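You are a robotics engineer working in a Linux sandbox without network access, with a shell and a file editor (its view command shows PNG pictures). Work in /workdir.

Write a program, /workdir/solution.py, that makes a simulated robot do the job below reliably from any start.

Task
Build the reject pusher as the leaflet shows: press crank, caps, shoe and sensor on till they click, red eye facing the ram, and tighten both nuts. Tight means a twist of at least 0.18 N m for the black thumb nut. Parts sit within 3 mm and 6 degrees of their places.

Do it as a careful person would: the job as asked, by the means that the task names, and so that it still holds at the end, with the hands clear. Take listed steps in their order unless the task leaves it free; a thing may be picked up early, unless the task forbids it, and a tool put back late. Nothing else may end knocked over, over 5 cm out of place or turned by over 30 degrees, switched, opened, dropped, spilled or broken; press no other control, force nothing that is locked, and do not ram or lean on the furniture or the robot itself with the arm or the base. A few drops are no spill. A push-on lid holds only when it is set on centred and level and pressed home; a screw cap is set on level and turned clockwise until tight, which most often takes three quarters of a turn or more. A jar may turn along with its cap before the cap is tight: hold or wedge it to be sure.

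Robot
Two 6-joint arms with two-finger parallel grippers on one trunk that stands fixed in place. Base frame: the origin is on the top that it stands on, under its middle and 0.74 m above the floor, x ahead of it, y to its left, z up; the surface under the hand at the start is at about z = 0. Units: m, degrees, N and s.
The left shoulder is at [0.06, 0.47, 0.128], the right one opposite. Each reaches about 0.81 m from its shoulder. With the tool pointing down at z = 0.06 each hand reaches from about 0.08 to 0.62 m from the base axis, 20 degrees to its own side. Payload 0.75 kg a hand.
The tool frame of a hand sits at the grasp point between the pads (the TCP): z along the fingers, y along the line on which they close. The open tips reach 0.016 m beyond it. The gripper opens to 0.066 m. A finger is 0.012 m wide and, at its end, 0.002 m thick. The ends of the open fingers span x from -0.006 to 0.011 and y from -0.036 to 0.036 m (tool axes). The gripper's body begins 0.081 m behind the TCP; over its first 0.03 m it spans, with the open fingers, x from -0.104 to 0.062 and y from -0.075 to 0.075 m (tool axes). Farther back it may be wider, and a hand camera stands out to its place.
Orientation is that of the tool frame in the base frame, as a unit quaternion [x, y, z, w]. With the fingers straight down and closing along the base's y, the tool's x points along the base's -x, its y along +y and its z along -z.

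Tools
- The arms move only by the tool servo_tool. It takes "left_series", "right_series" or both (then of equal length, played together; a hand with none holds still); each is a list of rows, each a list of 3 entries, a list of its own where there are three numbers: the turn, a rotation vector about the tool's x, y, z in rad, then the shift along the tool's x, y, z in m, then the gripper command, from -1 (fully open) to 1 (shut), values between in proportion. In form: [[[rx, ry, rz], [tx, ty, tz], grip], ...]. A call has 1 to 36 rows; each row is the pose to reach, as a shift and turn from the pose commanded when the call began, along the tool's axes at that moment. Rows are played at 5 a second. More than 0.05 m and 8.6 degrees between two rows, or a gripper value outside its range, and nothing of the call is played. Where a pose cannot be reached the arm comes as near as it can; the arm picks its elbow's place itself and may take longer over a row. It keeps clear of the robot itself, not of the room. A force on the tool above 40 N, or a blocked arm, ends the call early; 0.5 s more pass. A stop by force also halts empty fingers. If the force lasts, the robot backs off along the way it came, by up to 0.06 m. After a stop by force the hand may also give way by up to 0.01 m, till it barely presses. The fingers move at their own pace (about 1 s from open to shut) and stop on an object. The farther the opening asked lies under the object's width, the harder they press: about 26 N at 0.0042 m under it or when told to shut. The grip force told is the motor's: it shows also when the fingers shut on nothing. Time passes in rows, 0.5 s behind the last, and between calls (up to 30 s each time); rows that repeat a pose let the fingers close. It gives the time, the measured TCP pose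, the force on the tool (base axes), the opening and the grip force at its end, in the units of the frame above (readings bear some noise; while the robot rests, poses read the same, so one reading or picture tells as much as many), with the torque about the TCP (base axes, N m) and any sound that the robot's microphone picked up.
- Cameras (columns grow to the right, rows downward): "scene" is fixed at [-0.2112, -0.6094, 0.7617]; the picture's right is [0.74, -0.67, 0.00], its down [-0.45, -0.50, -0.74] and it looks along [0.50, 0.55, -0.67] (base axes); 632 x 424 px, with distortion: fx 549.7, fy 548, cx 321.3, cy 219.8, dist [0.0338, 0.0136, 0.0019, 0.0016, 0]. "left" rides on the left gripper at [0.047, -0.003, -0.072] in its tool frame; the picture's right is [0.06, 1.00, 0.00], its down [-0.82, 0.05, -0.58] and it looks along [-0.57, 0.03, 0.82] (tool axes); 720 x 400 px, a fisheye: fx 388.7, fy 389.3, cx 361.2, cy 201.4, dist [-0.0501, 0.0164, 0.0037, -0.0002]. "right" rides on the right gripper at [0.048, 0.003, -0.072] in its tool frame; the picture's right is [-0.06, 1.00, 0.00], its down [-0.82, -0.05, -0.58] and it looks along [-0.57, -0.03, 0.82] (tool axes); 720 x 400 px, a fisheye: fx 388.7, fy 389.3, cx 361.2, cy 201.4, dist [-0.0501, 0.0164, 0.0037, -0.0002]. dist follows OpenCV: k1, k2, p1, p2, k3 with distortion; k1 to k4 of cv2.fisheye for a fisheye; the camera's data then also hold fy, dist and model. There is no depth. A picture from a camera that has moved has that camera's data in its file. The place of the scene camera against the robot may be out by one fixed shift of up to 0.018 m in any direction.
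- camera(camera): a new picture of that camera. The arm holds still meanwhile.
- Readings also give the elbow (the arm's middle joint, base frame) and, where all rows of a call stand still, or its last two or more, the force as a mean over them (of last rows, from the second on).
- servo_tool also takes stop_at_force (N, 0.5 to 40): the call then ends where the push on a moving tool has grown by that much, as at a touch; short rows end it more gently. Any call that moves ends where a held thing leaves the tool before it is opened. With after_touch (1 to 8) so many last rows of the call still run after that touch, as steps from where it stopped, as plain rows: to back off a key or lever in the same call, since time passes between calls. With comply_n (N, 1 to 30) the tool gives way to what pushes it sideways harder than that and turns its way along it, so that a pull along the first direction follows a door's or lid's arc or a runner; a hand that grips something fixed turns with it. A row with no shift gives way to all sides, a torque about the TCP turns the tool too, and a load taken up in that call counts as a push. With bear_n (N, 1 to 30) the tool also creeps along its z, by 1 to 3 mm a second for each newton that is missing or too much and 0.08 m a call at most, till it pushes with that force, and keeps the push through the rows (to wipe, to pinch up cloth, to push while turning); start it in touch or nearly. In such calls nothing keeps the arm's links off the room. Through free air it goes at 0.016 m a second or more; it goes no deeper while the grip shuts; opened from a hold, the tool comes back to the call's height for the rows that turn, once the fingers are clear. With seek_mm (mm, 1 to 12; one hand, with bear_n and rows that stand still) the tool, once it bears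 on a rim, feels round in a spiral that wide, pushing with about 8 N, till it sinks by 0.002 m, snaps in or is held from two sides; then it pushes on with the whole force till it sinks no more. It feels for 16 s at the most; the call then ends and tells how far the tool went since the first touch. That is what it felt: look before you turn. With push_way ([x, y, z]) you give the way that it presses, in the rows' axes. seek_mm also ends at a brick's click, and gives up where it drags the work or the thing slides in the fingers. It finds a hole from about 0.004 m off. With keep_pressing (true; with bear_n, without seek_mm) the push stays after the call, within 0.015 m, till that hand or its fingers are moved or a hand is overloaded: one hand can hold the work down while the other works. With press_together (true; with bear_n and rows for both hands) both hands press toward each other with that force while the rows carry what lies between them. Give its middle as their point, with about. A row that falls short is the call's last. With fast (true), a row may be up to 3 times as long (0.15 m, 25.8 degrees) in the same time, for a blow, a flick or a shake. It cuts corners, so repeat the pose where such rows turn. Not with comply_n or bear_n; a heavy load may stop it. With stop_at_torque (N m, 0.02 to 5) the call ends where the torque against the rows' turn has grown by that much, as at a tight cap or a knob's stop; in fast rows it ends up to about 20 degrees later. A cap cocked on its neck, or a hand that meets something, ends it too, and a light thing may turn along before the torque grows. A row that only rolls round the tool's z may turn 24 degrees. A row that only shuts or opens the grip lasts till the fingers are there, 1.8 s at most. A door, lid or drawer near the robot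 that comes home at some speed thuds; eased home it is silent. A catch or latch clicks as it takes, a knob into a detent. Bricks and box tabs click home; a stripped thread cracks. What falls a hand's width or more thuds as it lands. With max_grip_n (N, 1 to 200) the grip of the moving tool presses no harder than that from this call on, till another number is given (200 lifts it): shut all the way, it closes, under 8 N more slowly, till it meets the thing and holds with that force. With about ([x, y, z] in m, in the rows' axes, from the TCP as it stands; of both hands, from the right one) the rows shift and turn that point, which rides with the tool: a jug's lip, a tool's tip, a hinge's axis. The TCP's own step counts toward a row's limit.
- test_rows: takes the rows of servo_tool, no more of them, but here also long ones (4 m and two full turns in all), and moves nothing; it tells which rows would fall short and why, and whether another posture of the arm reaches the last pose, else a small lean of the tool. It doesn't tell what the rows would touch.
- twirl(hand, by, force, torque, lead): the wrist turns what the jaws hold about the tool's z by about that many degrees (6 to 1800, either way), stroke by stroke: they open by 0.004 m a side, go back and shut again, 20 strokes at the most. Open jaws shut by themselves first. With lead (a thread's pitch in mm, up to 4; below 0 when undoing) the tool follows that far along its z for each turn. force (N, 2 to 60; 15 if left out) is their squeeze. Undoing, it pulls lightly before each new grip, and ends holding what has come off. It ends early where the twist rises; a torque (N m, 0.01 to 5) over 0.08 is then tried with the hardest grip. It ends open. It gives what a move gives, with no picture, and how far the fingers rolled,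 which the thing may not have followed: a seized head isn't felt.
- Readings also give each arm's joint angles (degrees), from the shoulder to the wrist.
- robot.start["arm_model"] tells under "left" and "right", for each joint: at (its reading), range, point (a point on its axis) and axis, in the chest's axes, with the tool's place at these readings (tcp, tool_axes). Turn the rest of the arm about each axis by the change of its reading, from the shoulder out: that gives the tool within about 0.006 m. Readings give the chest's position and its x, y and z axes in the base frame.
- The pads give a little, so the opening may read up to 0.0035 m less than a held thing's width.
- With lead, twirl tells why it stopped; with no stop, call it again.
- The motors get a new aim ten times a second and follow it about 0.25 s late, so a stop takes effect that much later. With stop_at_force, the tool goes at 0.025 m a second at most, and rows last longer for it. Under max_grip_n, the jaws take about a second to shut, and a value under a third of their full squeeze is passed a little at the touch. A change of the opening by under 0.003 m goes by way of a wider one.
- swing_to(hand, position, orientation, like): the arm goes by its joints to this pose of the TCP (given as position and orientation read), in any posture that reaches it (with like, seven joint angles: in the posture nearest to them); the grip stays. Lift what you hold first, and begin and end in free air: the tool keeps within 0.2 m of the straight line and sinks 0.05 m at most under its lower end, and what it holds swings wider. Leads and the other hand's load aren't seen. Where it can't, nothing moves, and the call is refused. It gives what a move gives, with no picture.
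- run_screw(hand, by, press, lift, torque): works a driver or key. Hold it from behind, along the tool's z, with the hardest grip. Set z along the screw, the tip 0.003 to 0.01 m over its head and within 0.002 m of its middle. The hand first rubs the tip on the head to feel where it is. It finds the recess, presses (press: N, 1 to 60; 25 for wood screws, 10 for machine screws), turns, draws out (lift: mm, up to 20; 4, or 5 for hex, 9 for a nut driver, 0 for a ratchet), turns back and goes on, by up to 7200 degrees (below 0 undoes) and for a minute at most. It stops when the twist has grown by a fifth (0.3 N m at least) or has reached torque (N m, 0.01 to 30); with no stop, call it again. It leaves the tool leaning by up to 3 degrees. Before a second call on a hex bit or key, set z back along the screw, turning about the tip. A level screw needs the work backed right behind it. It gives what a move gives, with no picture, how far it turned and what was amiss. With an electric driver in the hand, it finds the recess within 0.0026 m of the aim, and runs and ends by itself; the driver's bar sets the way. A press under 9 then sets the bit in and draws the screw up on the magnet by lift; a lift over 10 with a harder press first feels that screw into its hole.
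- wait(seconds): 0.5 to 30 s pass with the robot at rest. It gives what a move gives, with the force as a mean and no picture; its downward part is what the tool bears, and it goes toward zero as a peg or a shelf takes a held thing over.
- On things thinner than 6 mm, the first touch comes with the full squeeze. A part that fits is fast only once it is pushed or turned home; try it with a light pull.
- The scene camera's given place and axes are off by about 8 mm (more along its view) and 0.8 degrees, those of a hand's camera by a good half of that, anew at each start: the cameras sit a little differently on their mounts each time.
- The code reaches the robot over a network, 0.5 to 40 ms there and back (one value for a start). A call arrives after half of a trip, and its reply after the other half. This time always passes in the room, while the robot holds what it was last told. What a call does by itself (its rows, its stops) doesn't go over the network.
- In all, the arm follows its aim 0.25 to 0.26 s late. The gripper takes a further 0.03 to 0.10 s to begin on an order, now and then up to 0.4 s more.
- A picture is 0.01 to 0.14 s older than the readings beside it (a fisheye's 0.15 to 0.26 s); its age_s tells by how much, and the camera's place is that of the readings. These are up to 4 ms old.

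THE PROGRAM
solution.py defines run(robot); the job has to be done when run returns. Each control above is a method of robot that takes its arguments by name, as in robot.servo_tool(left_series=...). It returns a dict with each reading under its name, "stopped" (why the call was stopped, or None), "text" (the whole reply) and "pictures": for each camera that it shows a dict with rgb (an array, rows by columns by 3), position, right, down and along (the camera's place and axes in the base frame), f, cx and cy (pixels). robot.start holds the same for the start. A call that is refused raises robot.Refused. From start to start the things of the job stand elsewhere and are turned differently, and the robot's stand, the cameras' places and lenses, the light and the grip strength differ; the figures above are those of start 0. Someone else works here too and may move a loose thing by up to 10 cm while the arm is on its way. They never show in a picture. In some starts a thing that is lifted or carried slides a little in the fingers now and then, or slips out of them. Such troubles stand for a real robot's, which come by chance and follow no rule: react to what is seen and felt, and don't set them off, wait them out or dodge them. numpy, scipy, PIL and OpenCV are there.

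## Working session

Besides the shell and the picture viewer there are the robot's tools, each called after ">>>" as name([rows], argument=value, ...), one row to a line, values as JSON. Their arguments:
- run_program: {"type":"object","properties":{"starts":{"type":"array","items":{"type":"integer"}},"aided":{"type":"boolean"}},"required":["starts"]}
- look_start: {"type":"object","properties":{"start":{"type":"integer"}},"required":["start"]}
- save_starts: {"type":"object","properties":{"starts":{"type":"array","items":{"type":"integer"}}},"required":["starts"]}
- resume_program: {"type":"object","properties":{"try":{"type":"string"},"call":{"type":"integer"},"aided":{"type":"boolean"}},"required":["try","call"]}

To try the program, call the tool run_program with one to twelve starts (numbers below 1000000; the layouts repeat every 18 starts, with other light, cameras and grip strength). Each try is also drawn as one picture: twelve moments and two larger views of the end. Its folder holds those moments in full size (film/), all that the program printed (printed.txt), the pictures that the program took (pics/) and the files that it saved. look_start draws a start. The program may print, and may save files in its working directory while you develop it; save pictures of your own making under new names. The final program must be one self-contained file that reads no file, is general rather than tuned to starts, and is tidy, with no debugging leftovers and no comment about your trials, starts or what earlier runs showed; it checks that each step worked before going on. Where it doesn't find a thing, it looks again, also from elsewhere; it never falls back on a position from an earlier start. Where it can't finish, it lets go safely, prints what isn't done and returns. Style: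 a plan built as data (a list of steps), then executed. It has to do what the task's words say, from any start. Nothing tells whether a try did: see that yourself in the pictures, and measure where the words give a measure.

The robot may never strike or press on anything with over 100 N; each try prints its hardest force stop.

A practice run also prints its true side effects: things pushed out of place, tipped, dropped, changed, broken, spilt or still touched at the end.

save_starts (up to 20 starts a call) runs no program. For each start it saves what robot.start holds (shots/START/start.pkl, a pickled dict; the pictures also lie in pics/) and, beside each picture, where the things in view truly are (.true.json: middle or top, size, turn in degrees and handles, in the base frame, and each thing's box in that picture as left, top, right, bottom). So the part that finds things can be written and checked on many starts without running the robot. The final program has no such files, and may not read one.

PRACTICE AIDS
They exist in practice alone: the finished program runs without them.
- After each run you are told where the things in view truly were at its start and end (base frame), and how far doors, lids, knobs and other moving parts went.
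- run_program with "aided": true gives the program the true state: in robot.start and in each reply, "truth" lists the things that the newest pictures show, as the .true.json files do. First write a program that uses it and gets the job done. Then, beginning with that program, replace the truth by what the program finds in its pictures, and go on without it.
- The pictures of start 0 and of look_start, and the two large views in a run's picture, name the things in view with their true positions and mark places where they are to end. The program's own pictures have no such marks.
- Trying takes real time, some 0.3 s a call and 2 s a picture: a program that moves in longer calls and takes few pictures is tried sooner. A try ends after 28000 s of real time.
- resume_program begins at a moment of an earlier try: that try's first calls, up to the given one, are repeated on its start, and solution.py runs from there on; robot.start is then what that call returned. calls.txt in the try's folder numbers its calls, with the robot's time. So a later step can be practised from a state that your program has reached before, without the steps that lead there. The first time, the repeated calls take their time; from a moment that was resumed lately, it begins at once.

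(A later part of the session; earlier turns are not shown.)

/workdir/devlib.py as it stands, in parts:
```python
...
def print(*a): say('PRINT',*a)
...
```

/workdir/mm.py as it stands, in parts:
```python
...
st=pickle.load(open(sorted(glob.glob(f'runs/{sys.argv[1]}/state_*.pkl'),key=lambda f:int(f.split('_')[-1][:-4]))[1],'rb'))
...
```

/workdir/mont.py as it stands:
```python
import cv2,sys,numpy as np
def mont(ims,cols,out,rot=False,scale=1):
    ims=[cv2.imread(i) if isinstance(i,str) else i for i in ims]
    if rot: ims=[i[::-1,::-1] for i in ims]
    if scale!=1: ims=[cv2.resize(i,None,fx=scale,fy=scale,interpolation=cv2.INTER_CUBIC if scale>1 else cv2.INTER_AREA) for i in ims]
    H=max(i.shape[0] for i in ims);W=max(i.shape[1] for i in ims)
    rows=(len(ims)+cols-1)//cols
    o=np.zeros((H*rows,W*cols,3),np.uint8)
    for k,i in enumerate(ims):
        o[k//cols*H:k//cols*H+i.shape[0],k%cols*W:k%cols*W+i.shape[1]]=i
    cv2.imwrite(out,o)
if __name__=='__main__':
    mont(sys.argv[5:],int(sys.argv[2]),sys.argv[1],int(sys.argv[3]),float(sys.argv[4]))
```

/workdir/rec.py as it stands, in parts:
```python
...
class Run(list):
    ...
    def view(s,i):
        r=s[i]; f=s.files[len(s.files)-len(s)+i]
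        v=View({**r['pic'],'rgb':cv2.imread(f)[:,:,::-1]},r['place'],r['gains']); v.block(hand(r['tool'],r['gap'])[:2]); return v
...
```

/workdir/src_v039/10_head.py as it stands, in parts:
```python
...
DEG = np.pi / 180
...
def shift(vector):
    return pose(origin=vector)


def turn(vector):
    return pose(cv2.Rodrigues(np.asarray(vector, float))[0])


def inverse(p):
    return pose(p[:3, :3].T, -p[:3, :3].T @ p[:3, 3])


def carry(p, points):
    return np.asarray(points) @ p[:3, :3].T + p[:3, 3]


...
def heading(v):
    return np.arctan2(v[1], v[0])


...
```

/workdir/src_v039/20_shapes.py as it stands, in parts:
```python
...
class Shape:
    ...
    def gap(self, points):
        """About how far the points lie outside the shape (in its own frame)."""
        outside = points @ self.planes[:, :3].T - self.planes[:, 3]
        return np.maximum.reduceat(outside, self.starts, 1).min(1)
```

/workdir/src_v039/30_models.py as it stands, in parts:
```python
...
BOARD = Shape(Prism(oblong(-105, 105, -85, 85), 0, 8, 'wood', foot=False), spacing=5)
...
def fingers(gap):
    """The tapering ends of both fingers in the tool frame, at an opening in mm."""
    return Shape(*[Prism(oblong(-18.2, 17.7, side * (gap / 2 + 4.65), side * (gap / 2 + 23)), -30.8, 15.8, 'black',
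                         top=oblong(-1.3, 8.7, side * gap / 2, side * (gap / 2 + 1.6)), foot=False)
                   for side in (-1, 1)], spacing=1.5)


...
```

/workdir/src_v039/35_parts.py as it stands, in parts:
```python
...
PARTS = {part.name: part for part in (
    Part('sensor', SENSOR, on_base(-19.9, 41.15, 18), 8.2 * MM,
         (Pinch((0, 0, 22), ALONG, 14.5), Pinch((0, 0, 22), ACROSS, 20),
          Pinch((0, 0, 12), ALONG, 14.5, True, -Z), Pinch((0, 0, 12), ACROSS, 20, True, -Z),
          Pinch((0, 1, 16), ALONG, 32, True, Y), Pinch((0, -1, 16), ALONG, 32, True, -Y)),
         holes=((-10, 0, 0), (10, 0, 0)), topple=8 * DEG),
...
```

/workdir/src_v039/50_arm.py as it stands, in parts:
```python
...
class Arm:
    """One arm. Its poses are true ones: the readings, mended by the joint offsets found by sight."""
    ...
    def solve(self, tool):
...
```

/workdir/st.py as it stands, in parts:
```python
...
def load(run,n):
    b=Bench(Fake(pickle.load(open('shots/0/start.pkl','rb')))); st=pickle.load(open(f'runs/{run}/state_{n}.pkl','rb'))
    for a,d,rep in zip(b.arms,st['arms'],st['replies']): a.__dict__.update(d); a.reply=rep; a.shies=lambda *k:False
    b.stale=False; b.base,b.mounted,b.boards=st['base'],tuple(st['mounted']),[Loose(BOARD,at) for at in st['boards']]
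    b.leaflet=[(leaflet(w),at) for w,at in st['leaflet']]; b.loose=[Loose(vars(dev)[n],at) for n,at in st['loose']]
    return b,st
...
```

```bash
cd /workdir && cat src/50_arm.py; cat sim.py | head -40; cat mm.py
```

```text
# ---------------------------------------------------------------- the arms

OPEN = 0.066
DOWN = pose(np.diag([-1.0, 1, -1]))
ELBOW, FOREARM, WRIST = np.array([0.05955, 0, 0.3]), 0.3, 0.1997
JOINT_AXES = (Z, Y, Y, Z, Y, Z)
JOINT_LINKS = (0 * Z, ELBOW, FOREARM * Z, 0 * Z, 0 * Z, WRIST * Z)
JOINT_RANGES = np.array([[-150, -18, 42, -80, 12, -168], [150, 64, 152, 80, 121, 168]]) * DEG
STIFFNESS = np.array([160, 250, 320, 50, 100, 15])              # N m per radian
SLACK = np.array([0.15, 0.35, 0.48, 0.11, 0.25, 0.17]) * DEG    # how far friction holds a joint back
SAG = np.array([0, 0, 0.42, 0, 0, 0]) * DEG                     # how far weight pulls it
SHOULDER_SLACK, SHOULDER_SAG = 1.7 * DEG, 2.8 * DEG             # more of both for each metre of reach


class Arm:
    """One arm. Its poses are true ones: the readings, mended by the joint offsets found by sight."""

    def __init__(self, robot, side):
        self.robot, self.side = robot, side
        self.sign = 1 if side == 'left' else -1
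        self.shoulder = np.array([0.06, 0.47 * self.sign, 0.128])
        self.mount = pose(Rotation.from_euler('ZYZ', [176.56 * self.sign, 35.09, -90.03], True).as_matrix(),
                          [0.0475, -0.0028 * self.sign, -0.07205])
        self.offsets = np.zeros(6)
        self.slack, self.sag = SLACK.copy(), SAG.copy()
        self.grip = -1.0
        self.gains = np.ones(3)
        self.home = shift([0.34, 0.39 * self.sign, 0.25]) @ DOWN
        self.load = None  # the shape that the hand holds, and its pose in the tool frame
        self.clicked = False
        self.in_doubt = False  # whether the robot has altered what was commanded
        self.note(robot.start)
        self.command = self.joints

    def note(self, reply):
        self.reply = reply
        for sound in re.findall('snap|click|pop', reply['text'].partition('heard:')[2]):
            self.clicked = sound != 'pop'
        self.joints = self.solve(pose(Rotation.from_quat(self.reading('orientation')).as_matrix(),
                                      self.reading('position')))
        return reply

    def reading(self, name):
        return self.reply[f'{self.side}_{name}']

    def find_camera(self):
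        """Learns the camera's colour cast, and its place from where it shows the fingers."""
        view = View(self.picture(), self.mount)
        colours = view.rgb[(view.rgb.min(2) > 40) & (view.rgb.max(2) < 240)]
        self.gains = 1 / np.median(colours / colours.mean(1, keepdims=True), 0)
        guesses = [shift(self.mount[:3, 2] * depth * MM) for depth in range(-15, 16, 3)]
        found = hunt(fingers(round(self.gap / MM)), guesses, view, 45, leeway(0.35, 4), belief=pose())
        if found.score < 0.5:
            raise Setback(f'the {self.side} camera does not show the fingers clearly')
        self.mount = inverse(found.at) @ self.mount

    def frames(self, joints):
        """Each joint's frame, and last that of the tool."""
        frames = [shift(self.shoulder)]
        for axis, link, angle in zip(JOINT_AXES, JOINT_LINKS, joints):
            frames.append(frames[-1] @ turn(axis * angle) @ shift(link))
        return frames

    def forward(self, joints):
        return self.frames(joints)[-1]

    def solve(self, tool):
        wrist = tool[:3, 3] - tool[:3, 2] * WRIST - self.shoulder
        upper, kink = norm(ELBOW), np.arctan2(ELBOW[0], ELBOW[2])
        bend = np.arccos(np.clip((wrist @ wrist - upper ** 2 - FOREARM ** 2) / (2 * upper * FOREARM), -1, 1))
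        lean = (np.arctan2(norm(wrist[:2]), wrist[2])
                - np.arctan2(FOREARM * np.sin(bend), upper + FOREARM * np.cos(bend)))
        rest = turn(-Y * (lean + bend)) @ turn(-Z * heading(wrist)) @ tool
        return np.array([heading(wrist), lean - kink, bend + kink, heading(rest[:2, 2]),
                         np.arccos(np.clip(rest[2, 2], -1, 1)), np.arctan2(rest[2, 1], -rest[2, 0])])

    def nearest(self, tool):
        """The allowed joint angles that come nearest to a pose."""
        return np.clip(self.solve(tool), *JOINT_RANGES)

    def berth(self, tool):
        """How far the forearm stays from the mast between the shoulders."""
        foot, reach = self.shoulder[:2], (tool[:3, 3] - tool[:3, 2] * WRIST - self.shoulder)[:2]
        return norm(foot + reach * np.clip(-foot @ reach / (reach @ reach), 0, 1)) - 0.068

    def strain(self, tool):
        """How awkward a pose is for the arm; infinite where it is out of reach."""
        joints = self.solve(tool)
        spare = np.minimum(joints - JOINT_RANGES[0], JOINT_RANGES[1] - joints)
        if spare.min() < 0 or self.berth(tool) < 0.012:
            return np.inf
        return np.sum(ramp(spare, 15 * DEG, 0) ** 2) + 0.03 * joints[5] ** 2

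    def rates(self):
        """How the tool turns and shifts with each joint (6 x 6)."""
        *frames, tool = self.frames(self.joints + self.offsets)
        axes = np.array([frame[:3, :3] @ axis for frame, axis in zip(frames, JOINT_AXES)])
        return np.c_[axes, np.cross(axes, tool[:3, 3] - np.array(frames)[:, :3, 3])].T

    @property
    def tool(self):
        return self.forward(self.joints + self.offsets)

    def reset(self, tool):
        """Swings to a pose in free air, which leaves no doubt about what is commanded."""
        joints = self.solve(tool) - self.offsets
        self.command, self.in_doubt = joints + self.lead(joints, np.zeros(6)), False
        aim = self.forward(self.command)
        self.note(self.robot.swing_to(hand=self.side, position=aim[:3, 3].tolist(),
                                      orientation=Rotation.from_matrix(aim[:3, :3]).as_quat().tolist(),
                                      like=self.reading('joint angles')))

    def shies(self, tools, gap, margin=4 * MM):
        """Whether the robot would refuse these poses, give or take a margin, as too near its own stand."""
        places = np.array(tools)[:, :3, 3]
        inward = (self.shoulder - places) * [1, 1, 0]
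        if norm(inward, axis=1).min() > 0.22 and places[:, 0].min() > 0.08:
            return False
        back = inverse(self.forward(self.command))
        rows = [untwist(back @ self.forward(self.solve(shift((way - Z) * margin) @ tool) - self.offsets))
                for way, tool in zip(unit(inward), tools)]
        rows = rows[::-(len(rows) // 36 + 1)][::-1]
        try:
            verdict = self.robot.test_rows(**self.series(rows, grip_for(gap)))['text']
        except self.robot.Refused:
            return True
        return "robot's body" in verdict or 'no clear posture' in verdict

    def lead(self, joints, ways):
        """How far the command has to be ahead of joints that move these ways (-1 to 1 each)."""
        lead = ways * self.slack - self.sag
        reach = norm((self.frames(joints)[3][:3, 3] - self.shoulder)[:2])
        lead[1] += (ways[1] * SHOULDER_SLACK - SHOULDER_SAG) * reach
        return lead

    def series(self, rows, grip):
        return {f'{self.side}_series': [[row[:3], row[3:], grip] for row in np.round(rows, 7).tolist()]}

    def send(self, rows, command, **options):
        """Plays rows, each a turn and a shift, that end at these commanded joint angles."""
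        reply = self.note(self.robot.servo_tool(**self.series(rows, self.grip), **options))
        self.command = self.joints if reply['stopped'] else command
        short = 'out of reach' in reply['text']
        self.in_doubt |= short
        if reply['stopped'] or short and not np.allclose(rows, 0, atol=1e-6):
            raise Setback(reply['stopped'] or f'the {self.side} arm fell short')

    def play(self, commands):
        """Sends commanded joint angles as rows."""
        steps = [self.command]
        for command in commands:
            change = untwist(inverse(self.forward(steps[-1])) @ self.forward(command))
            count = int(max(norm(change[:3]) / (8 * DEG), norm(change[3:]) / 0.046)) + 1
            steps += list(np.linspace(steps[-1], command, count + 1)[1:])
        for first in range(1, len(steps), 36):
            back, batch = inverse(self.forward(self.command)), steps[first:first + 36]
            self.send([untwist(back @ self.forward(step)) for step in batch], batch[-1])

    def roll(self, by, **options):
        """Turns the last joint alone; clockwise as seen from above where the angle is positive."""
        angles = np.linspace(0, by, int(abs(by) / (22 * DEG)) + 2)
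        rows = [[0, 0, angle, 0, 0, 0] for angle in [*angles[1:], by]]
        self.send(rows, self.command + by * np.eye(6)[5], **options)

    def follow(self, path, free=True):
        """Moves through true joint angles. In free air, learns from where the joints come to rest."""
        before = self.joints
        ways, commands = np.zeros(6), []
        for joints in np.array(path) - self.offsets:
            ways = np.clip(ways + (joints - before) / (0.1 * SLACK), -1, 1)
            commands.append(joints + self.lead(joints, ways))
            before = joints
        self.play(commands + commands[-1:] * 2)
        if free and 'leant on' in self.reply['text']:
            raise Setback(f'the {self.side} arm touched something')
        if free and self.in_doubt:
            self.reset(self.forward(path[-1]))
        elif free:
            short = np.clip(before - self.joints, -0.5 * DEG, 0.5 * DEG) * (np.abs(ways) > 0.9)
            self.sag -= 0.12 * short
            self.slack = np.clip(self.slack + 0.08 * ways * short, 0.3 * SLACK, 2 * SLACK)

    def line(self, start, goal, pace):
        """Joint angles along a straight line that starts and ends gently."""
        change = untwist(inverse(start) @ goal)
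        count = int(1.5 * max(norm(change[:3]) / (6 * DEG), norm(change[3:]) / pace)) + 1
        return [self.nearest(start @ twist(change * share)) for share in eased(count)]

    def glide(self, goal, pace=0.012, free=True):
        self.follow(self.line(self.tool, goal, pace), free)

    def settle(self, goal, within, points=(PAD,)):
        """Moves to a pose and mends it till these points of the tool are about that near their places.

        Each move ends a little off by chance, so less is asked each time. Tells whether it got there.
        """
        for count in range(9):
            miss = norm((carry(goal, points) - carry(self.tool, points)) * [1, 1, 0.6], axis=1).max()
            askew = norm(untwist(inverse(goal) @ self.tool)[:3])
            if max(miss / within, askew / DEG) < 1 + 0.2 * count:
                return True
            if count > 1 and miss > 5 * MM or self.reading('wrist_force')[2] > 22:
                break
            self.glide(goal)
        return False

    def lower(self, goal):
        """Goes down toward a pose till something clicks, in steps so short that it only rests on what it meets."""
        self.clicked, stalls = False, 0
        while stalls < 2 and not self.clicked and (height := self.tool[2, 3]) > goal[2, 3] + 0.6 * MM:
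            self.glide(shift(Z * max(height - goal[2, 3] - 3 * MM, 0)) @ goal, 2 * MM, free=False)
            stalls = stalls + 1 if height - self.tool[2, 3] < 1 * MM else 0

    def push(self, force):
        """Bears straight down with about that force on what the tool already touches."""
        rates = self.rates()
        ways = np.clip(np.linalg.solve(rates, np.r_[0 * Z, -Z]) * 5, -1, 1) * (force > 0)
        full = self.joints + self.lead(self.joints, ways) + rates[3:].T @ (-force * Z) / STIFFNESS
        self.play(list(np.linspace(self.command, full, 4)[1:]) + [full] * 2)

    def press(self):
        """Bears down harder and harder till something clicks, and eases off again."""
        for force in (12, 18, 18, 24):
            self.push(force)
            if self.clicked:
                break
        self.push(3)

    @property
    def gap(self):
        return self.reading('gripper_width')

    def set_fingers(self, gap):
        self.grip = grip_for(gap)
        self.play([self.command] * 2)

    def release(self, gap):
        """Stops bearing down, so that the hand does not sink, and opens the fingers."""
        self.push(0)
        self.set_fingers(gap)

    def sweep(self, stops):
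        """Joint angles from each set to the next, starting and ending gently."""
        path = []
        for start, goal in pairwise(stops):
            change = untwist(inverse(self.forward(start)) @ self.forward(goal))
            rows = max(norm(change[3:]) / 0.04, norm(change[:3]) / (8 * DEG), np.abs(goal - start).max() / (12 * DEG))
            path += [start + (goal - start) * share for share in eased(int(1.5 * rows + 0.99))]
        return path or stops[-1:]

    @property
    def carried(self):
        """The load as a list of solids."""
        return [(self.load[0], self.tool @ self.load[1])] if self.load else []

    def picture(self):
        return self.robot.camera(camera=self.side)['pictures'][self.side]

    def look(self):
        view = View(self.picture(), self.tool @ self.mount, self.gains)
        view.block(hand(self.tool, self.gap)[:2])
        return view


def grip_for(gap):
    return float(np.clip(1 - 2 * gap / OPEN, -1, 1))


def hand(tool, gap):
    """The solids of a hand at a pose and an opening."""
    gap = round(gap / MM)
    return [(fingers(gap), tool), (knuckles(gap), tool), (PALM, tool)]


def eased(count):
    shares = np.arange(1, count + 1) / count
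    return shares * shares * (3 - 2 * shares)


# offline check of the planner on the true layouts (tilted parts as identified in runs)
from dev import *
from truthlib import things
import os
SH=dict(sensor=SENSOR,crank=CRANK,ram=RAM,bridge=BRIDGE,nut=NUT,link=LINK,cap=CAP,shoe=SHOE)
def tpose(t): return shift([*t['centre'][:2],max(0,t['foot_top_z'][0])])@turn(Z*t['yaw']*DEG)
def teleport(self,path,free=True): self.joints=np.array(path[-1]); self.rows=getattr(self,'rows',0)+len(path)
Arm.follow=teleport; Arm.shies=lambda *a:False
def box_mid(sh,at): P=carry(at,sh.points); return (P.min(0)+P.max(0))/2
def seen(s):
    for f in glob.glob('runs/0[2-9]*/log.pkl')+glob.glob('runs/019*/log.pkl'):
        if int(re.findall(r'start(\d+)',f)[0])%18==s%18:
            for r in pickle.load(open(f,'rb')):
                if 'ident' in r and r['fits'][0][2]>.55: yield r['fits'][0][:2]
def bench_of(s,rng=None):
    b=Bench(Fake(pickle.load(open(f'shots/{s}/start.pkl','rb')))); T=things(s); T=T if len(T)==14 else things(s+18); S=list(seen(s))
    for n,t in T:
        at=tpose(t)
        if n=='base': b.base=at
        elif n=='leaflet': b.leaflet=[(leaflet(436),at@turn(Z*90*DEG)@shift([-.0965,0,0]))]
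        elif n.startswith('board'): b.boards.append(Loose(BOARD,at))
        else:
            sh=SH[n]; real=[a for k,a in S if k==n.upper() and norm(box_mid(sh,a)-t['centre'])<.015 and abs(between(a[:3,2],Z)/DEG-t['tilt'])<6]
            if real: at=shift(t['centre']-box_mid(sh,real[0]))@real[0]
            else:
                up=Z if t['tilt']<40 else carry(turn(X*t['tilt']*DEG*(-1 if n=='ram' else 1)),Z)
                at=sh.laid(up,t['yaw']*DEG,at[:3,3]+Z*(.008 if 0<t['tilt']<40 else 0))
            if rng: at=shift(rng.normal(0,[1.5,1.5,.7])*MM)@turned(at,rng.normal(0,1,3)*DEG*(1 if t['tilt'] else Z))
            b.loose.append(Loose(sh,at))
    for a in b.arms: a.joints=a.solve(a.home); a.reply=dict(a.reply)
    return b
def setgap(a,g): a.reply[a.side+'_gripper_width']=min(OPEN,g)
def tl(T): return round(between(T[:3,2],-Z)/DEG)
if __name__=='__main__':
  rng=np.random.default_rng(int(sys.argv[2])) if len(sys.argv)>2 else None
  for s in eval(sys.argv[1]):
    b=bench_of(s,rng); line=f'{s}:'; t0=time.time()
    for part in PARTS.values():
        goal=(b.base@part.seat)[:3,3]; item=min((i for i in b.loose if i.shape is part.shape),key=lambda i:norm(i.at[:3,3]-goal)); line+=' | '+part.name.split()[-1]
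        try:
from rec import *
M=pickle.load(open(f'runs/{sys.argv[1]}/mot.pkl','rb'))
st=pickle.load(open(sorted(glob.glob(f'runs/{sys.argv[1]}/state_*.pkl'),key=lambda f:int(f.split('_')[-1][:-4]))[1],'rb'))
np.set_printoptions(precision=1,suppress=True,linewidth=200)
for m in M:
    if m['call'] in eval(sys.argv[2]):
        a=Arm.__new__(Arm); a.__dict__.update(st['arms'][m['side']=='right'])
        T=a.forward(m['q']+a.offsets); C=a.forward(m['cmds'][-1]+a.offsets); A=m['aim'] and a.forward(m['aim'][0]+a.offsets)
        print(re.sub(' +',' ',' '.join(map(str,(m['call'],m['who'][-4:-2],'pad',carry(T,PAD)*1000,'cmd',carry(C,PAD)*1000,'aim',A is not None and carry(A,PAD)*1000,m['F'],m['T'],len(m['cmds']))))))
```

```bash
cd /workdir && python3 mm.py 033_start84 'range(455,466)'; python3 mm.py 033_start84 'range(521,534)'; cat > t.py <<'E'
from rec import *
R=Run('033_start84'); M=pickle.load(open(R.dir+'/mot.pkl','rb')); st=pickle.load(open(R.dir+'/state_401.pkl','rb'))
a=Arm.__new__(Arm); a.__dict__.update(st['arms'][1])
at=R[69]['fits'][0][1]; true=shift([.170,-.375,0])@turn(Z*-88*DEG); board=shift([.263,-.246,0])@turn(Z*-90*DEG)
print('bridge',at[:3,3]*1000,heading(at[:3,0])/DEG,'boards',[b[:3,3]*1000 for b in st['boards']])
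rel=shift(at[:3,3]-true[:3,3])@board
m=[m for m in M if m['call']==463][0] if any(m['call']==463 for m in M) else None
for g in PARTS['bridge'].grips:
    if abs(g.cost-.75)<.01 and norm(a.solve(at@g.at)/DEG-[24.2,0,142.2,12,66.4,14.7])<5:
        for op in (50,46,42,38):
            pts=carry(at@g.at,fingers(op).points)
            print(op,'low',pts[:,2].min()*1000,[round(min(BOARD.gap(carry(inverse(b),pts)).min(),fingers(op).gap(carry(inverse(at@g.at)@b,BOARD.points)).min())*1000,1) for b in (rel,*st['boards'])])
mont([cv2.resize(R.view(i).rgb[::-1,::-1,::-1],None,fx=1,fy=1) for i in (68,69,73,74)],2,'v/a.png')
E
python3 t.py; cat src/20_shapes.py
```

```text
456 ['pick_up', 'go'] pad [ 196.6 -373.1 47.7] cmd [ 195.9 -372.5 47.9] aim [ 195.7 -373.1 48.5] [0.2, 0.6, 3.9] [-0.11, -0.01, 0.07] 32
458 ['fetch', 'pick_up'] pad [ 196.4 -373.2 47.6] cmd [ 195.9 -372.5 47.9] aim False [-0.4, 0.2, 3.5] [-0.01, 0.11, 0.0] 2
459 ['settle', 'glide'] pad [ 188. -373.6 32. ] cmd [ 185.5 -372.7 31.6] aim [ 186. -373.8 32.1] [2.6, -0.4, 6.7] [-0.22, 0.28, 0.09] 5
460 ['settle', 'glide'] pad [ 187.4 -373.6 31.4] cmd [ 187.7 -372.8 35.5] aim [ 186. -373.8 32.1] [10.8, 4.0, -3.9] [0.01, 0.22, 0.0] 3
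462 ['settle', 'glide'] pad [ 178. -372.4 14.4] cmd [ 172.2 -373.6 9. ] aim [ 173.5 -374.3 9.4] [13.9, -0.5, 35.9] [0.68, 0.45, -0.12] 6
464 ['free_hands', 'glide'] pad [ 195.1 -370.8 41.8] cmd [ 198.9 -370.1 47. ] aim [ 192.2 -372.5 40.6] [-1.4, 0.1, -8.8] [0.09, -0.33, -0.07] 6
522 ['pick_up', 'go'] pad [ 196.8 -371.9 45.9] cmd [ 192.3 -372.7 43.6] aim [ 193.4 -373.7 44.9] [1.9, -0.8, 6.0] [-0.12, 0.27, 0.08] 18
524 ['fetch', 'pick_up'] pad [ 196.2 -371.5 45.3] cmd [ 192.3 -372.7 43.6] aim False [1.0, -0.7, 5.1] [-0.09, 0.28, 0.11] 2
525 ['settle', 'glide'] pad [ 185.9 -372. 27.2] cmd [ 183.1 -373.1 27.1] aim [ 184.5 -373.8 28.3] [3.3, -0.8, 5.2] [-0.19, 0.28, 0.1] 5
526 ['settle', 'glide'] pad [ 184. -373.4 27.5] cmd [ 183.8 -374.4 31.8] aim [ 184.5 -373.8 28.3] [8.9, 4.9, -5.7] [0.13, -0.33, -0.07] 3
528 ['settle', 'glide'] pad [ 172.6 -374.1 9.5] cmd [ 171.7 -374.2 8.4] aim [ 173.5 -374.4 9.4] [1.9, -1.1, 5.8] [-0.15, 0.27, 0.1] 5
529 ['settle', 'glide'] pad [ 173.7 -373.3 8.9] cmd [ 178.6 -371.7 11.1] aim [ 173.5 -374.4 9.4] [-6.9, -1.2, -0.6] [-0.06, -0.01, 0.08] 3
530 ['settle', 'glide'] pad [ 176.1 -373.2 10.4] cmd [ 179.6 -372.2 12.5] aim [ 173.5 -374.4 9.4] [-5.2, -3.2, -2.0] [0.12, -0.2, -0.06] 3
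531 ['settle', 'glide'] pad [ 172.9 -374.7 8.4] cmd [ 173. -374.5 9.7] aim [ 173.5 -374.4 9.4] [4.6, 3.5, 0.3] [-0.05, 0.09, 0.0] 3
532 ['fetch', 'pick_up'] pad [ 172.7 -374.8 8.3] cmd [ 173. -374.5 9.7] aim False [5.0, 3.9, 2.8] [-0.14, 0.14, 0.04] 2
533 ['pick_up', 'glide'] pad [ 174.8 -373.1 32.5] cmd [ 179.1 -372.3 38. ] aim [ 172.7 -374.8 32.3] [0.4, -0.7, -9.7] [0.18, -0.32, -0.07] 5
bridge [ 172.22 -374.39    0.76] -88.11705807294727 boards [array([267.3 , 312.73,   0.91]), array([ 265.45, -245.93,   -0.17])]
50 low 3.7323494590785122 [np.float64(-0.4), np.float64(456.9), np.float64(0.3)]
46 low 3.7325052235187663 [np.float64(-0.4), np.float64(458.7), np.float64(0.3)]
42 low 3.7326609879590205 [np.float64(-0.2), np.float64(460.5), np.float64(0.4)]
38 low 3.7328167523992746 [np.float64(-0.2), np.float64(462.3), np.float64(0.5)]
# ---------------------------------------------------------------- edge models

def circle(x, y, radius, corners=32):
    angles = np.arange(corners) * 2 * np.pi / corners
    return np.c_[x + radius * np.cos(angles), y + radius * np.sin(angles)]


def oblong(x0, x1, y0, y1):
    (x0, x1), (y0, y1) = sorted([x0, x1]), sorted([y0, y1])
    return np.array([[x0, y0], [x1, y0], [x1, y1], [x0, y1]], float)


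def ring(outline, height):
    return np.c_[outline, np.full(len(outline), height)]


@dataclass
class Prism:
    """An anticlockwise outline raised from one height to another (mm)."""
    outline: np.ndarray
    low: float
    high: float
    paint: str
    holes: tuple = ()
    top: np.ndarray = None  # the upper outline, where it tapers
    pieces: tuple = ()      # its convex pieces, where the outline is not convex
    bevel: float = 0.0      # the radius to which its square edges are rounded
    foot: bool = True       # whether its lower rim shows as an edge
    crown: bool = True      # whether its upper rim does

    def moved(self, at):
        """The same prism at an upright pose."""
        def move(outline):
            return outline @ at[:2, :2].T + at[:2, 3] / MM

        return replace(self, outline=move(self.outline), low=self.low + at[2, 3] / MM, high=self.high + at[2, 3] / MM,
                       holes=tuple(map(move, self.holes)), pieces=tuple(map(move, self.pieces)),
                       top=None if self.top is None else move(self.top))

    def walls(self, outline, stride=1):
        """The lower and the upper corners, and the normal of the wall that follows each."""
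        lower = ring(outline, self.low)[::stride]
        upper = ring(outline if self.top is None else self.top, self.high)[::stride]
        return lower, upper, unit(np.cross(np.roll(lower, -1, 0) - lower, upper - lower))

    def edges(self, spacing):
        """Rows of point, direction, the normals of both faces, and whether the edge is rounded."""
        rows = []

        def add(a, b, first, second, rounded=False):
            count = max(1, int(norm(b - a) / spacing + 0.43))
            for share in (np.arange(count) + 0.5) / count:
                rows.append(np.r_[(a + share * (b - a)) * MM, unit(b - a), first, second, rounded])

        lower, upper, normals = self.walls(self.outline)
        for k in range(len(lower)):
            add(lower[k], upper[k], normals[k - 1], normals[k], len(lower) > 8)
            if self.crown:
                add(upper[k - 1], upper[k], normals[k - 1], Z)
            if self.foot:
                add(lower[k - 1], lower[k], normals[k - 1], -Z)
        for hole in self.holes:
            lower, upper = ring(hole, self.low), ring(hole, self.high)
            for k in range(len(hole)):
                if self.crown:
                    add(upper[k - 1], upper[k], Z, Z)
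                if self.foot:
                    add(lower[k], lower[k - 1], -Z, -Z)
        return np.array(rows)

    def hulls(self):
        """Each convex piece as planes (normal, distance)."""
        for piece in self.pieces or [self.outline]:
            lower, _, normals = self.walls(piece, max(1, len(piece) // 16))
            walls = np.c_[normals, np.sum(lower * normals, 1) * MM]
            yield np.vstack([walls, [0, 0, 1, self.high * MM], [0, 0, -1, -self.low * MM]])


@dataclass
class Mark:
    """A round patch that tells how a part lies by being unlike the face near it, or like it (mm)."""
    centre: tuple
    normal: np.ndarray
    radii: tuple               # of a circle on the patch and of one on the face
    beside: tuple = (0, 0, 0)  # how far from the patch the second circle is centred
    alike: bool = False


class Shape:
    """A rigid thing made of prisms. Its rests are the directions in it that may point up."""

    def __init__(self, *prisms, spacing=2.0, marks=(), rests=(Z,)):
        self.prisms, self.marks, self.rests = prisms, marks, rests
        self.paint = prisms[0].paint
        rows = [prism.edges(spacing) for prism in prisms]
        self.paints = np.concatenate([[p.paint] * len(r) for p, r in zip(prisms, rows)])
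        self.owners = np.concatenate([[k] * len(r) for k, r in enumerate(rows)])
        rows = np.vstack(rows)
        self.points, self.ways, self.first, self.second = np.split(rows[:, :12], 4, 1)
        self.rounded = rows[:, 12] > 0
        self.rims = np.all(self.first == self.second, 1)
        square = np.abs(np.sum(self.first * self.second, 1)) < 0.1
        self.bevels = np.array([prism.bevel * MM for prism in prisms])[self.owners] * square
        hulls = [hull for prism in prisms for hull in prism.hulls()]
        self.planes = np.vstack(hulls)
        self.starts = np.cumsum([0] + [len(hull) for hull in hulls[:-1]])
        self.least, self.most = self.points.min(0), self.points.max(0)
        self.middle = (self.least + self.most) / 2
        self.radius = norm(self.points - self.middle, axis=1).max()

    def stood(self, at, foot):
        """The pose shifted till the shape's middle is over a point, and its foot at that point's height."""
        return shift(foot - np.r_[carry(at, self.middle)[:2], carry(at, self.points)[:, 2].min()]) @ at

    def laid(self, up, yaw, foot):
        """Its pose on a point with that direction up."""
        return self.stood(turn(Z * yaw) @ turn(swing(up + 1e-9 * X, Z)), foot)

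    def hides(self, eye, points):
        """Which points lie behind the shape as seen from the eye (all in its own frame)."""
        rays = points - eye
        room = self.planes[:, 3] - 0.1 * MM - self.planes[:, :3] @ eye
        rate = rays @ self.planes[:, :3].T + 1e-12
        at = room / rate
        enter = np.maximum.reduceat(np.where(rate < 0, at, 0), self.starts, 1)
        leave = np.minimum.reduceat(np.where(rate > 0, at, np.inf), self.starts, 1)
        return np.any((enter < leave) & (enter < 1), 1)

    def gap(self, points):
        """About how far the points lie outside the shape (in its own frame)."""
        outside = points @ self.planes[:, :3].T - self.planes[:, 3]
        return np.maximum.reduceat(outside, self.starts, 1).min(1)
```

View /workdir/v/a.png

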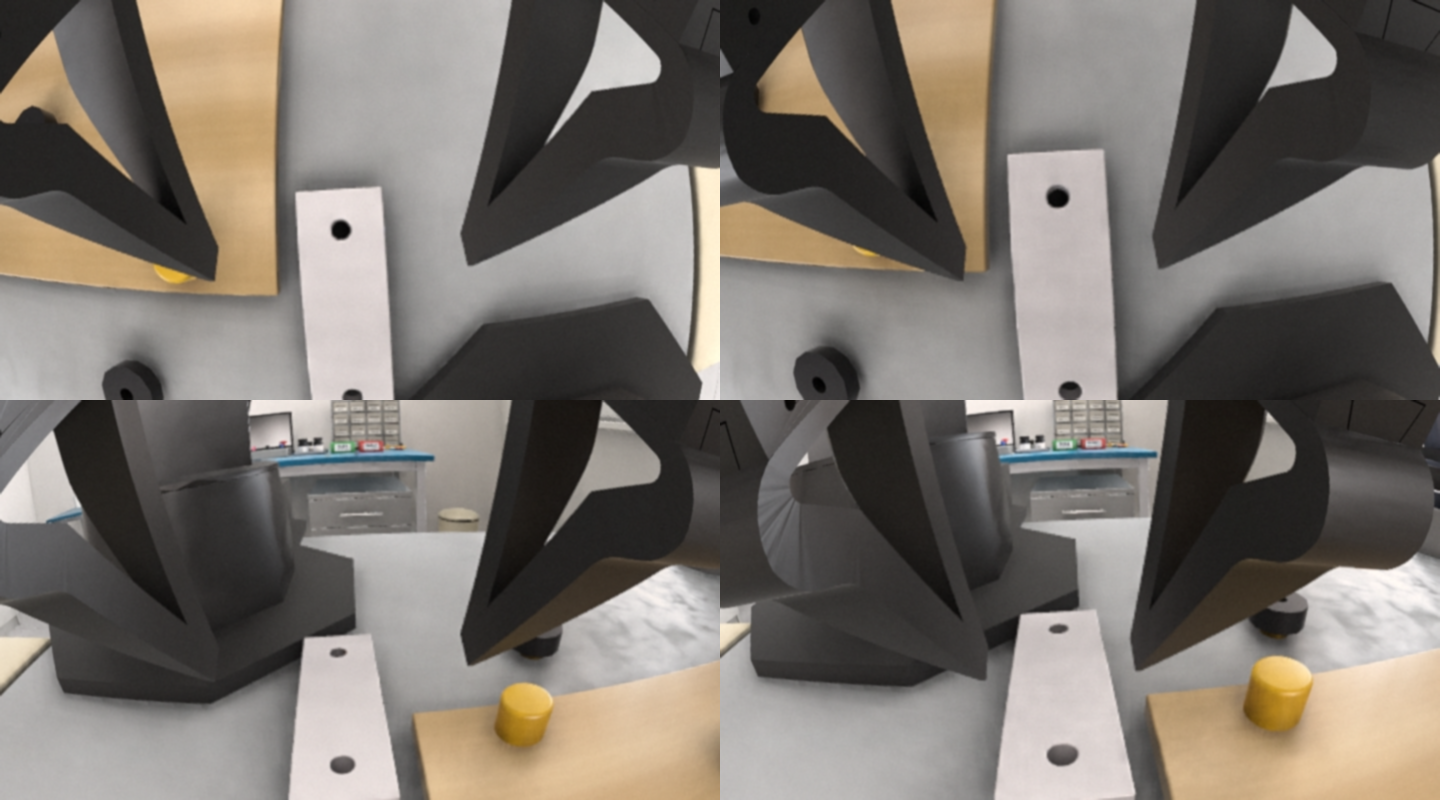

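```bash
cd /workdir && ls runs/047_start174/pics | grep png | sort -n | sed 's/.png//; s/_left/L/; s/_right/R/' | tr '\n' ' '; echo; grep -v -E "servo_tool$|camera$|test_rows$" runs/047_start174/calls.txt | tr '\n' ';'
```

```text
000L 000R 000_scene 001L 003R 007L 009L 012L 014L 017L 019L 022L 024L 027L 029L 031L 034L 038R 040R 043R 045R 048R 050R 053R 055R 058R 060R 062R 065R 068R 070R 073R 075R 079L 082L 084L 087L 090L 092L 095L 097L 100L 105L 107L 110L 112L 124L 127L 131L 134L 139L 303L 305L 310L 313L 319L 334L 336L 340L 342L 344L 367L 371L 378L 380L 383L 399L 402L 416L 419L 426R 431R 434R 554R 558R 573R 576R 581R 629R 632R 637R 640R 647R 669R 671R 673R 676R 678R 681R 684R 688R 701L 703L 705L 707L 710L 714L 716L 721L 733L 735L 743L 754L 763L 772L 780L 788L 797L 804L 840L 842L 846R 851R 854R 1037R 1040R 1044R 1059L 1061L 1063L 1065L 1068L 1072L 1074L 1077L 1094L 1104L 1114L 1121L 1135L 1143L 1145L 1147L 1149L 1151L 1153L 1156L 1158L 1160L 1162L 1164L 1166L 1169R 1171R 1173R 1175R 1177R 1179R 1181R 1183R 1185R 1187R 1190R 1192R 1194R 1196R 1198R 1200R 1203L 1205L 1208L 1210L 1216L 1228L 1240L 1248L 1255L 1262L 1271L 1305L 1308L 1311L 1314L 1327L 1329L 1331L 1333L 1336L 1340L 1350L 1352L 1354L 1357L 1359L 1361L 1363L 1365L 1367L 1369L 1371L 1373L 1376R 1378R 1380R 1382R 1384R 1386R 1388R 1390R 1392R 1394R 1396R 1398R 1401R 1403R 1405R 1407R 1410L 1412L 1414L 1416L 1419L 1421L 1431L 1433L 1435L 1443L 1445L 1447L 1449L 1451L 1453L 1455L 1457L 1459L 1461L 1463L 1465L 1468R 1470R 1472R 1475R 1477R 1479R 1481R 1483R 1485R 1487R 1489R 1491R 1493R 1495R 1497R 1499R 1503L 1505L 1507L 1509L 1512L 1514L 1516L 1523L 1525L 1527L 1529L 1531L 1533L 1535L 1537L 1539L 1541L 1543L 1545L 1548R 1550R 1552R 1554R 1556R 1558R 1560R 1563R 1565R 1567R 1569R 1571R 1573R 1575R 1577R 1579R 1582L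 1584L 1586L 1588L 1591L 1593L 1609L 1611L 1613L 1615L 1617L 1619L 1621L 1623L 1625L 1627L 1629L 1631L 1634R 1636R 1638R 1640R 1642R 1644R 1646R 1648R 1650R 1652R 1654R 1656R 1659R 1661R 1663R 1665R 1668L 1670L 1672L 1674L 1677L 1679L 1694L 1696L 1698L 1700L 1702L 1704L 1707L 1709L 1711L 1713L 1715L 1717L 1720R 1722R 1724R 1726R 1728R 1730R 1732R 1734R 1736R 1738R 1740R 1742R 1744R 1746R 1748R 1750R 1753L 1755L 1757L 1759L 1763L 1765L 1775R 1777R 1779R 
2 1.4 s swing_to;4 3.2 s swing_to;528 451.5 s swing_to;530 454.0 s swing_to;1089 981.0 s swing_to;1091 983.5 s swing_to;1290 1359.1 s swing_to;1292 1362.0 s swing_to;1380 1566.0 s swing_to;1382 1567.7 s swing_to;1458 1740.5 s swing_to;1460 1742.2 s swing_to;1542 1917.9 s swing_to;1544 1919.5 s swing_to;1626 2095.0 s swing_to;1628 2096.6 s swing_to;1718 2304.6 s swing_to;1720 2306.3 s swing_to;
```

```bash
cd /workdir && cat > pv.py <<'E'
import sys,glob,cv2
from mont import mont
ims=[]
for n in sys.argv[3:]:
    f=glob.glob(f'runs/{sys.argv[1]}/pics/{int(n):03d}_*.png')[0]; w=1440//int(sys.argv[2])
    im=cv2.resize(cv2.imread(f)[::-1,::-1],(w,w*400//720)); cv2.putText(im,f.split('/')[-1][:-4],(2,14),0,.5,(0,0,255),1); ims.append(im)
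mont(ims,int(sys.argv[2]),'v/a.png')
E
python3 pv.py 047_start174 3 1077 1094 1104 1114 1121 1135 1216 1228 1311 1314 1336 1340; sed -n '1030,1092p' runs/047_start174/calls.txt | sed 's/ s servo_tool//' | tr '\n' ';'
```

```text
1030 909.3;1031 910.4;1032 911.5;1033 913.0;1034 914.6;1035 916.1;1036 917.6;1037 918.8;1038 919.9;1039 921.0;1040 922.1;1041 923.3;1042 924.4;1043 925.5;1044 926.7;1045 927.8;1046 927.8 s camera;1047 929.2;1048 930.3;1049 931.5;1050 932.6;1051 933.7;1052 934.8;1053 936.0;1054 937.1;1055 938.2;1056 938.2 s camera;1057 939.6;1058 940.7;1059 941.8;1060 943.0;1061 944.1;1062 945.2;1063 946.3;1064 947.5;1065 948.6;1066 948.6 s camera;1067 949.9;1068 951.0;1069 952.2;1070 953.3;1071 954.4;1072 955.5;1073 955.6 s camera;1074 956.9;1075 958.0;1076 959.2;1077 960.3;1078 961.4;1079 963.0;1080 964.5;1081 966.0;1082 967.7;1083 969.3;1084 970.4;1085 973.7;1086 973.8 s camera;1087 975.7;1088 980.3;1089 981.0 s swing_to;1090 982.8;1091 983.5 s swing_to;1092 984.4;
```

View /workdir/v/a.png

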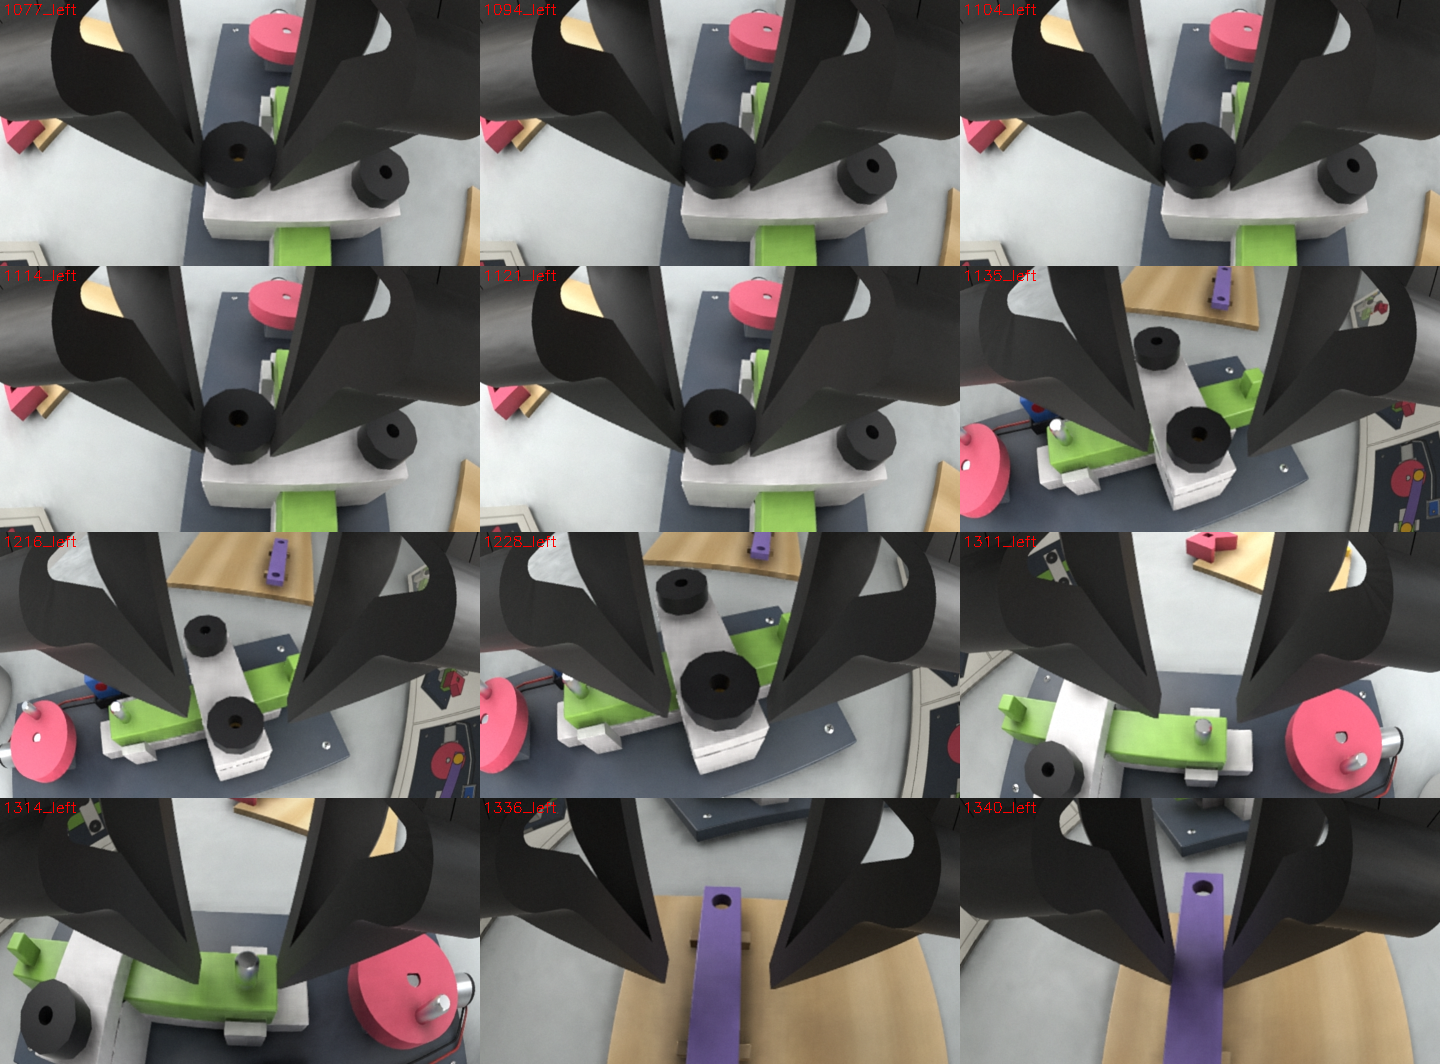

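```bash
cd /workdir && python3 pv.py 047_start174 3 1401 1403 1405 1407 1410 1412 1414 1416 1419 1421 1431 1433 1435 1775 1777 1779
```

```text
(no output)
```

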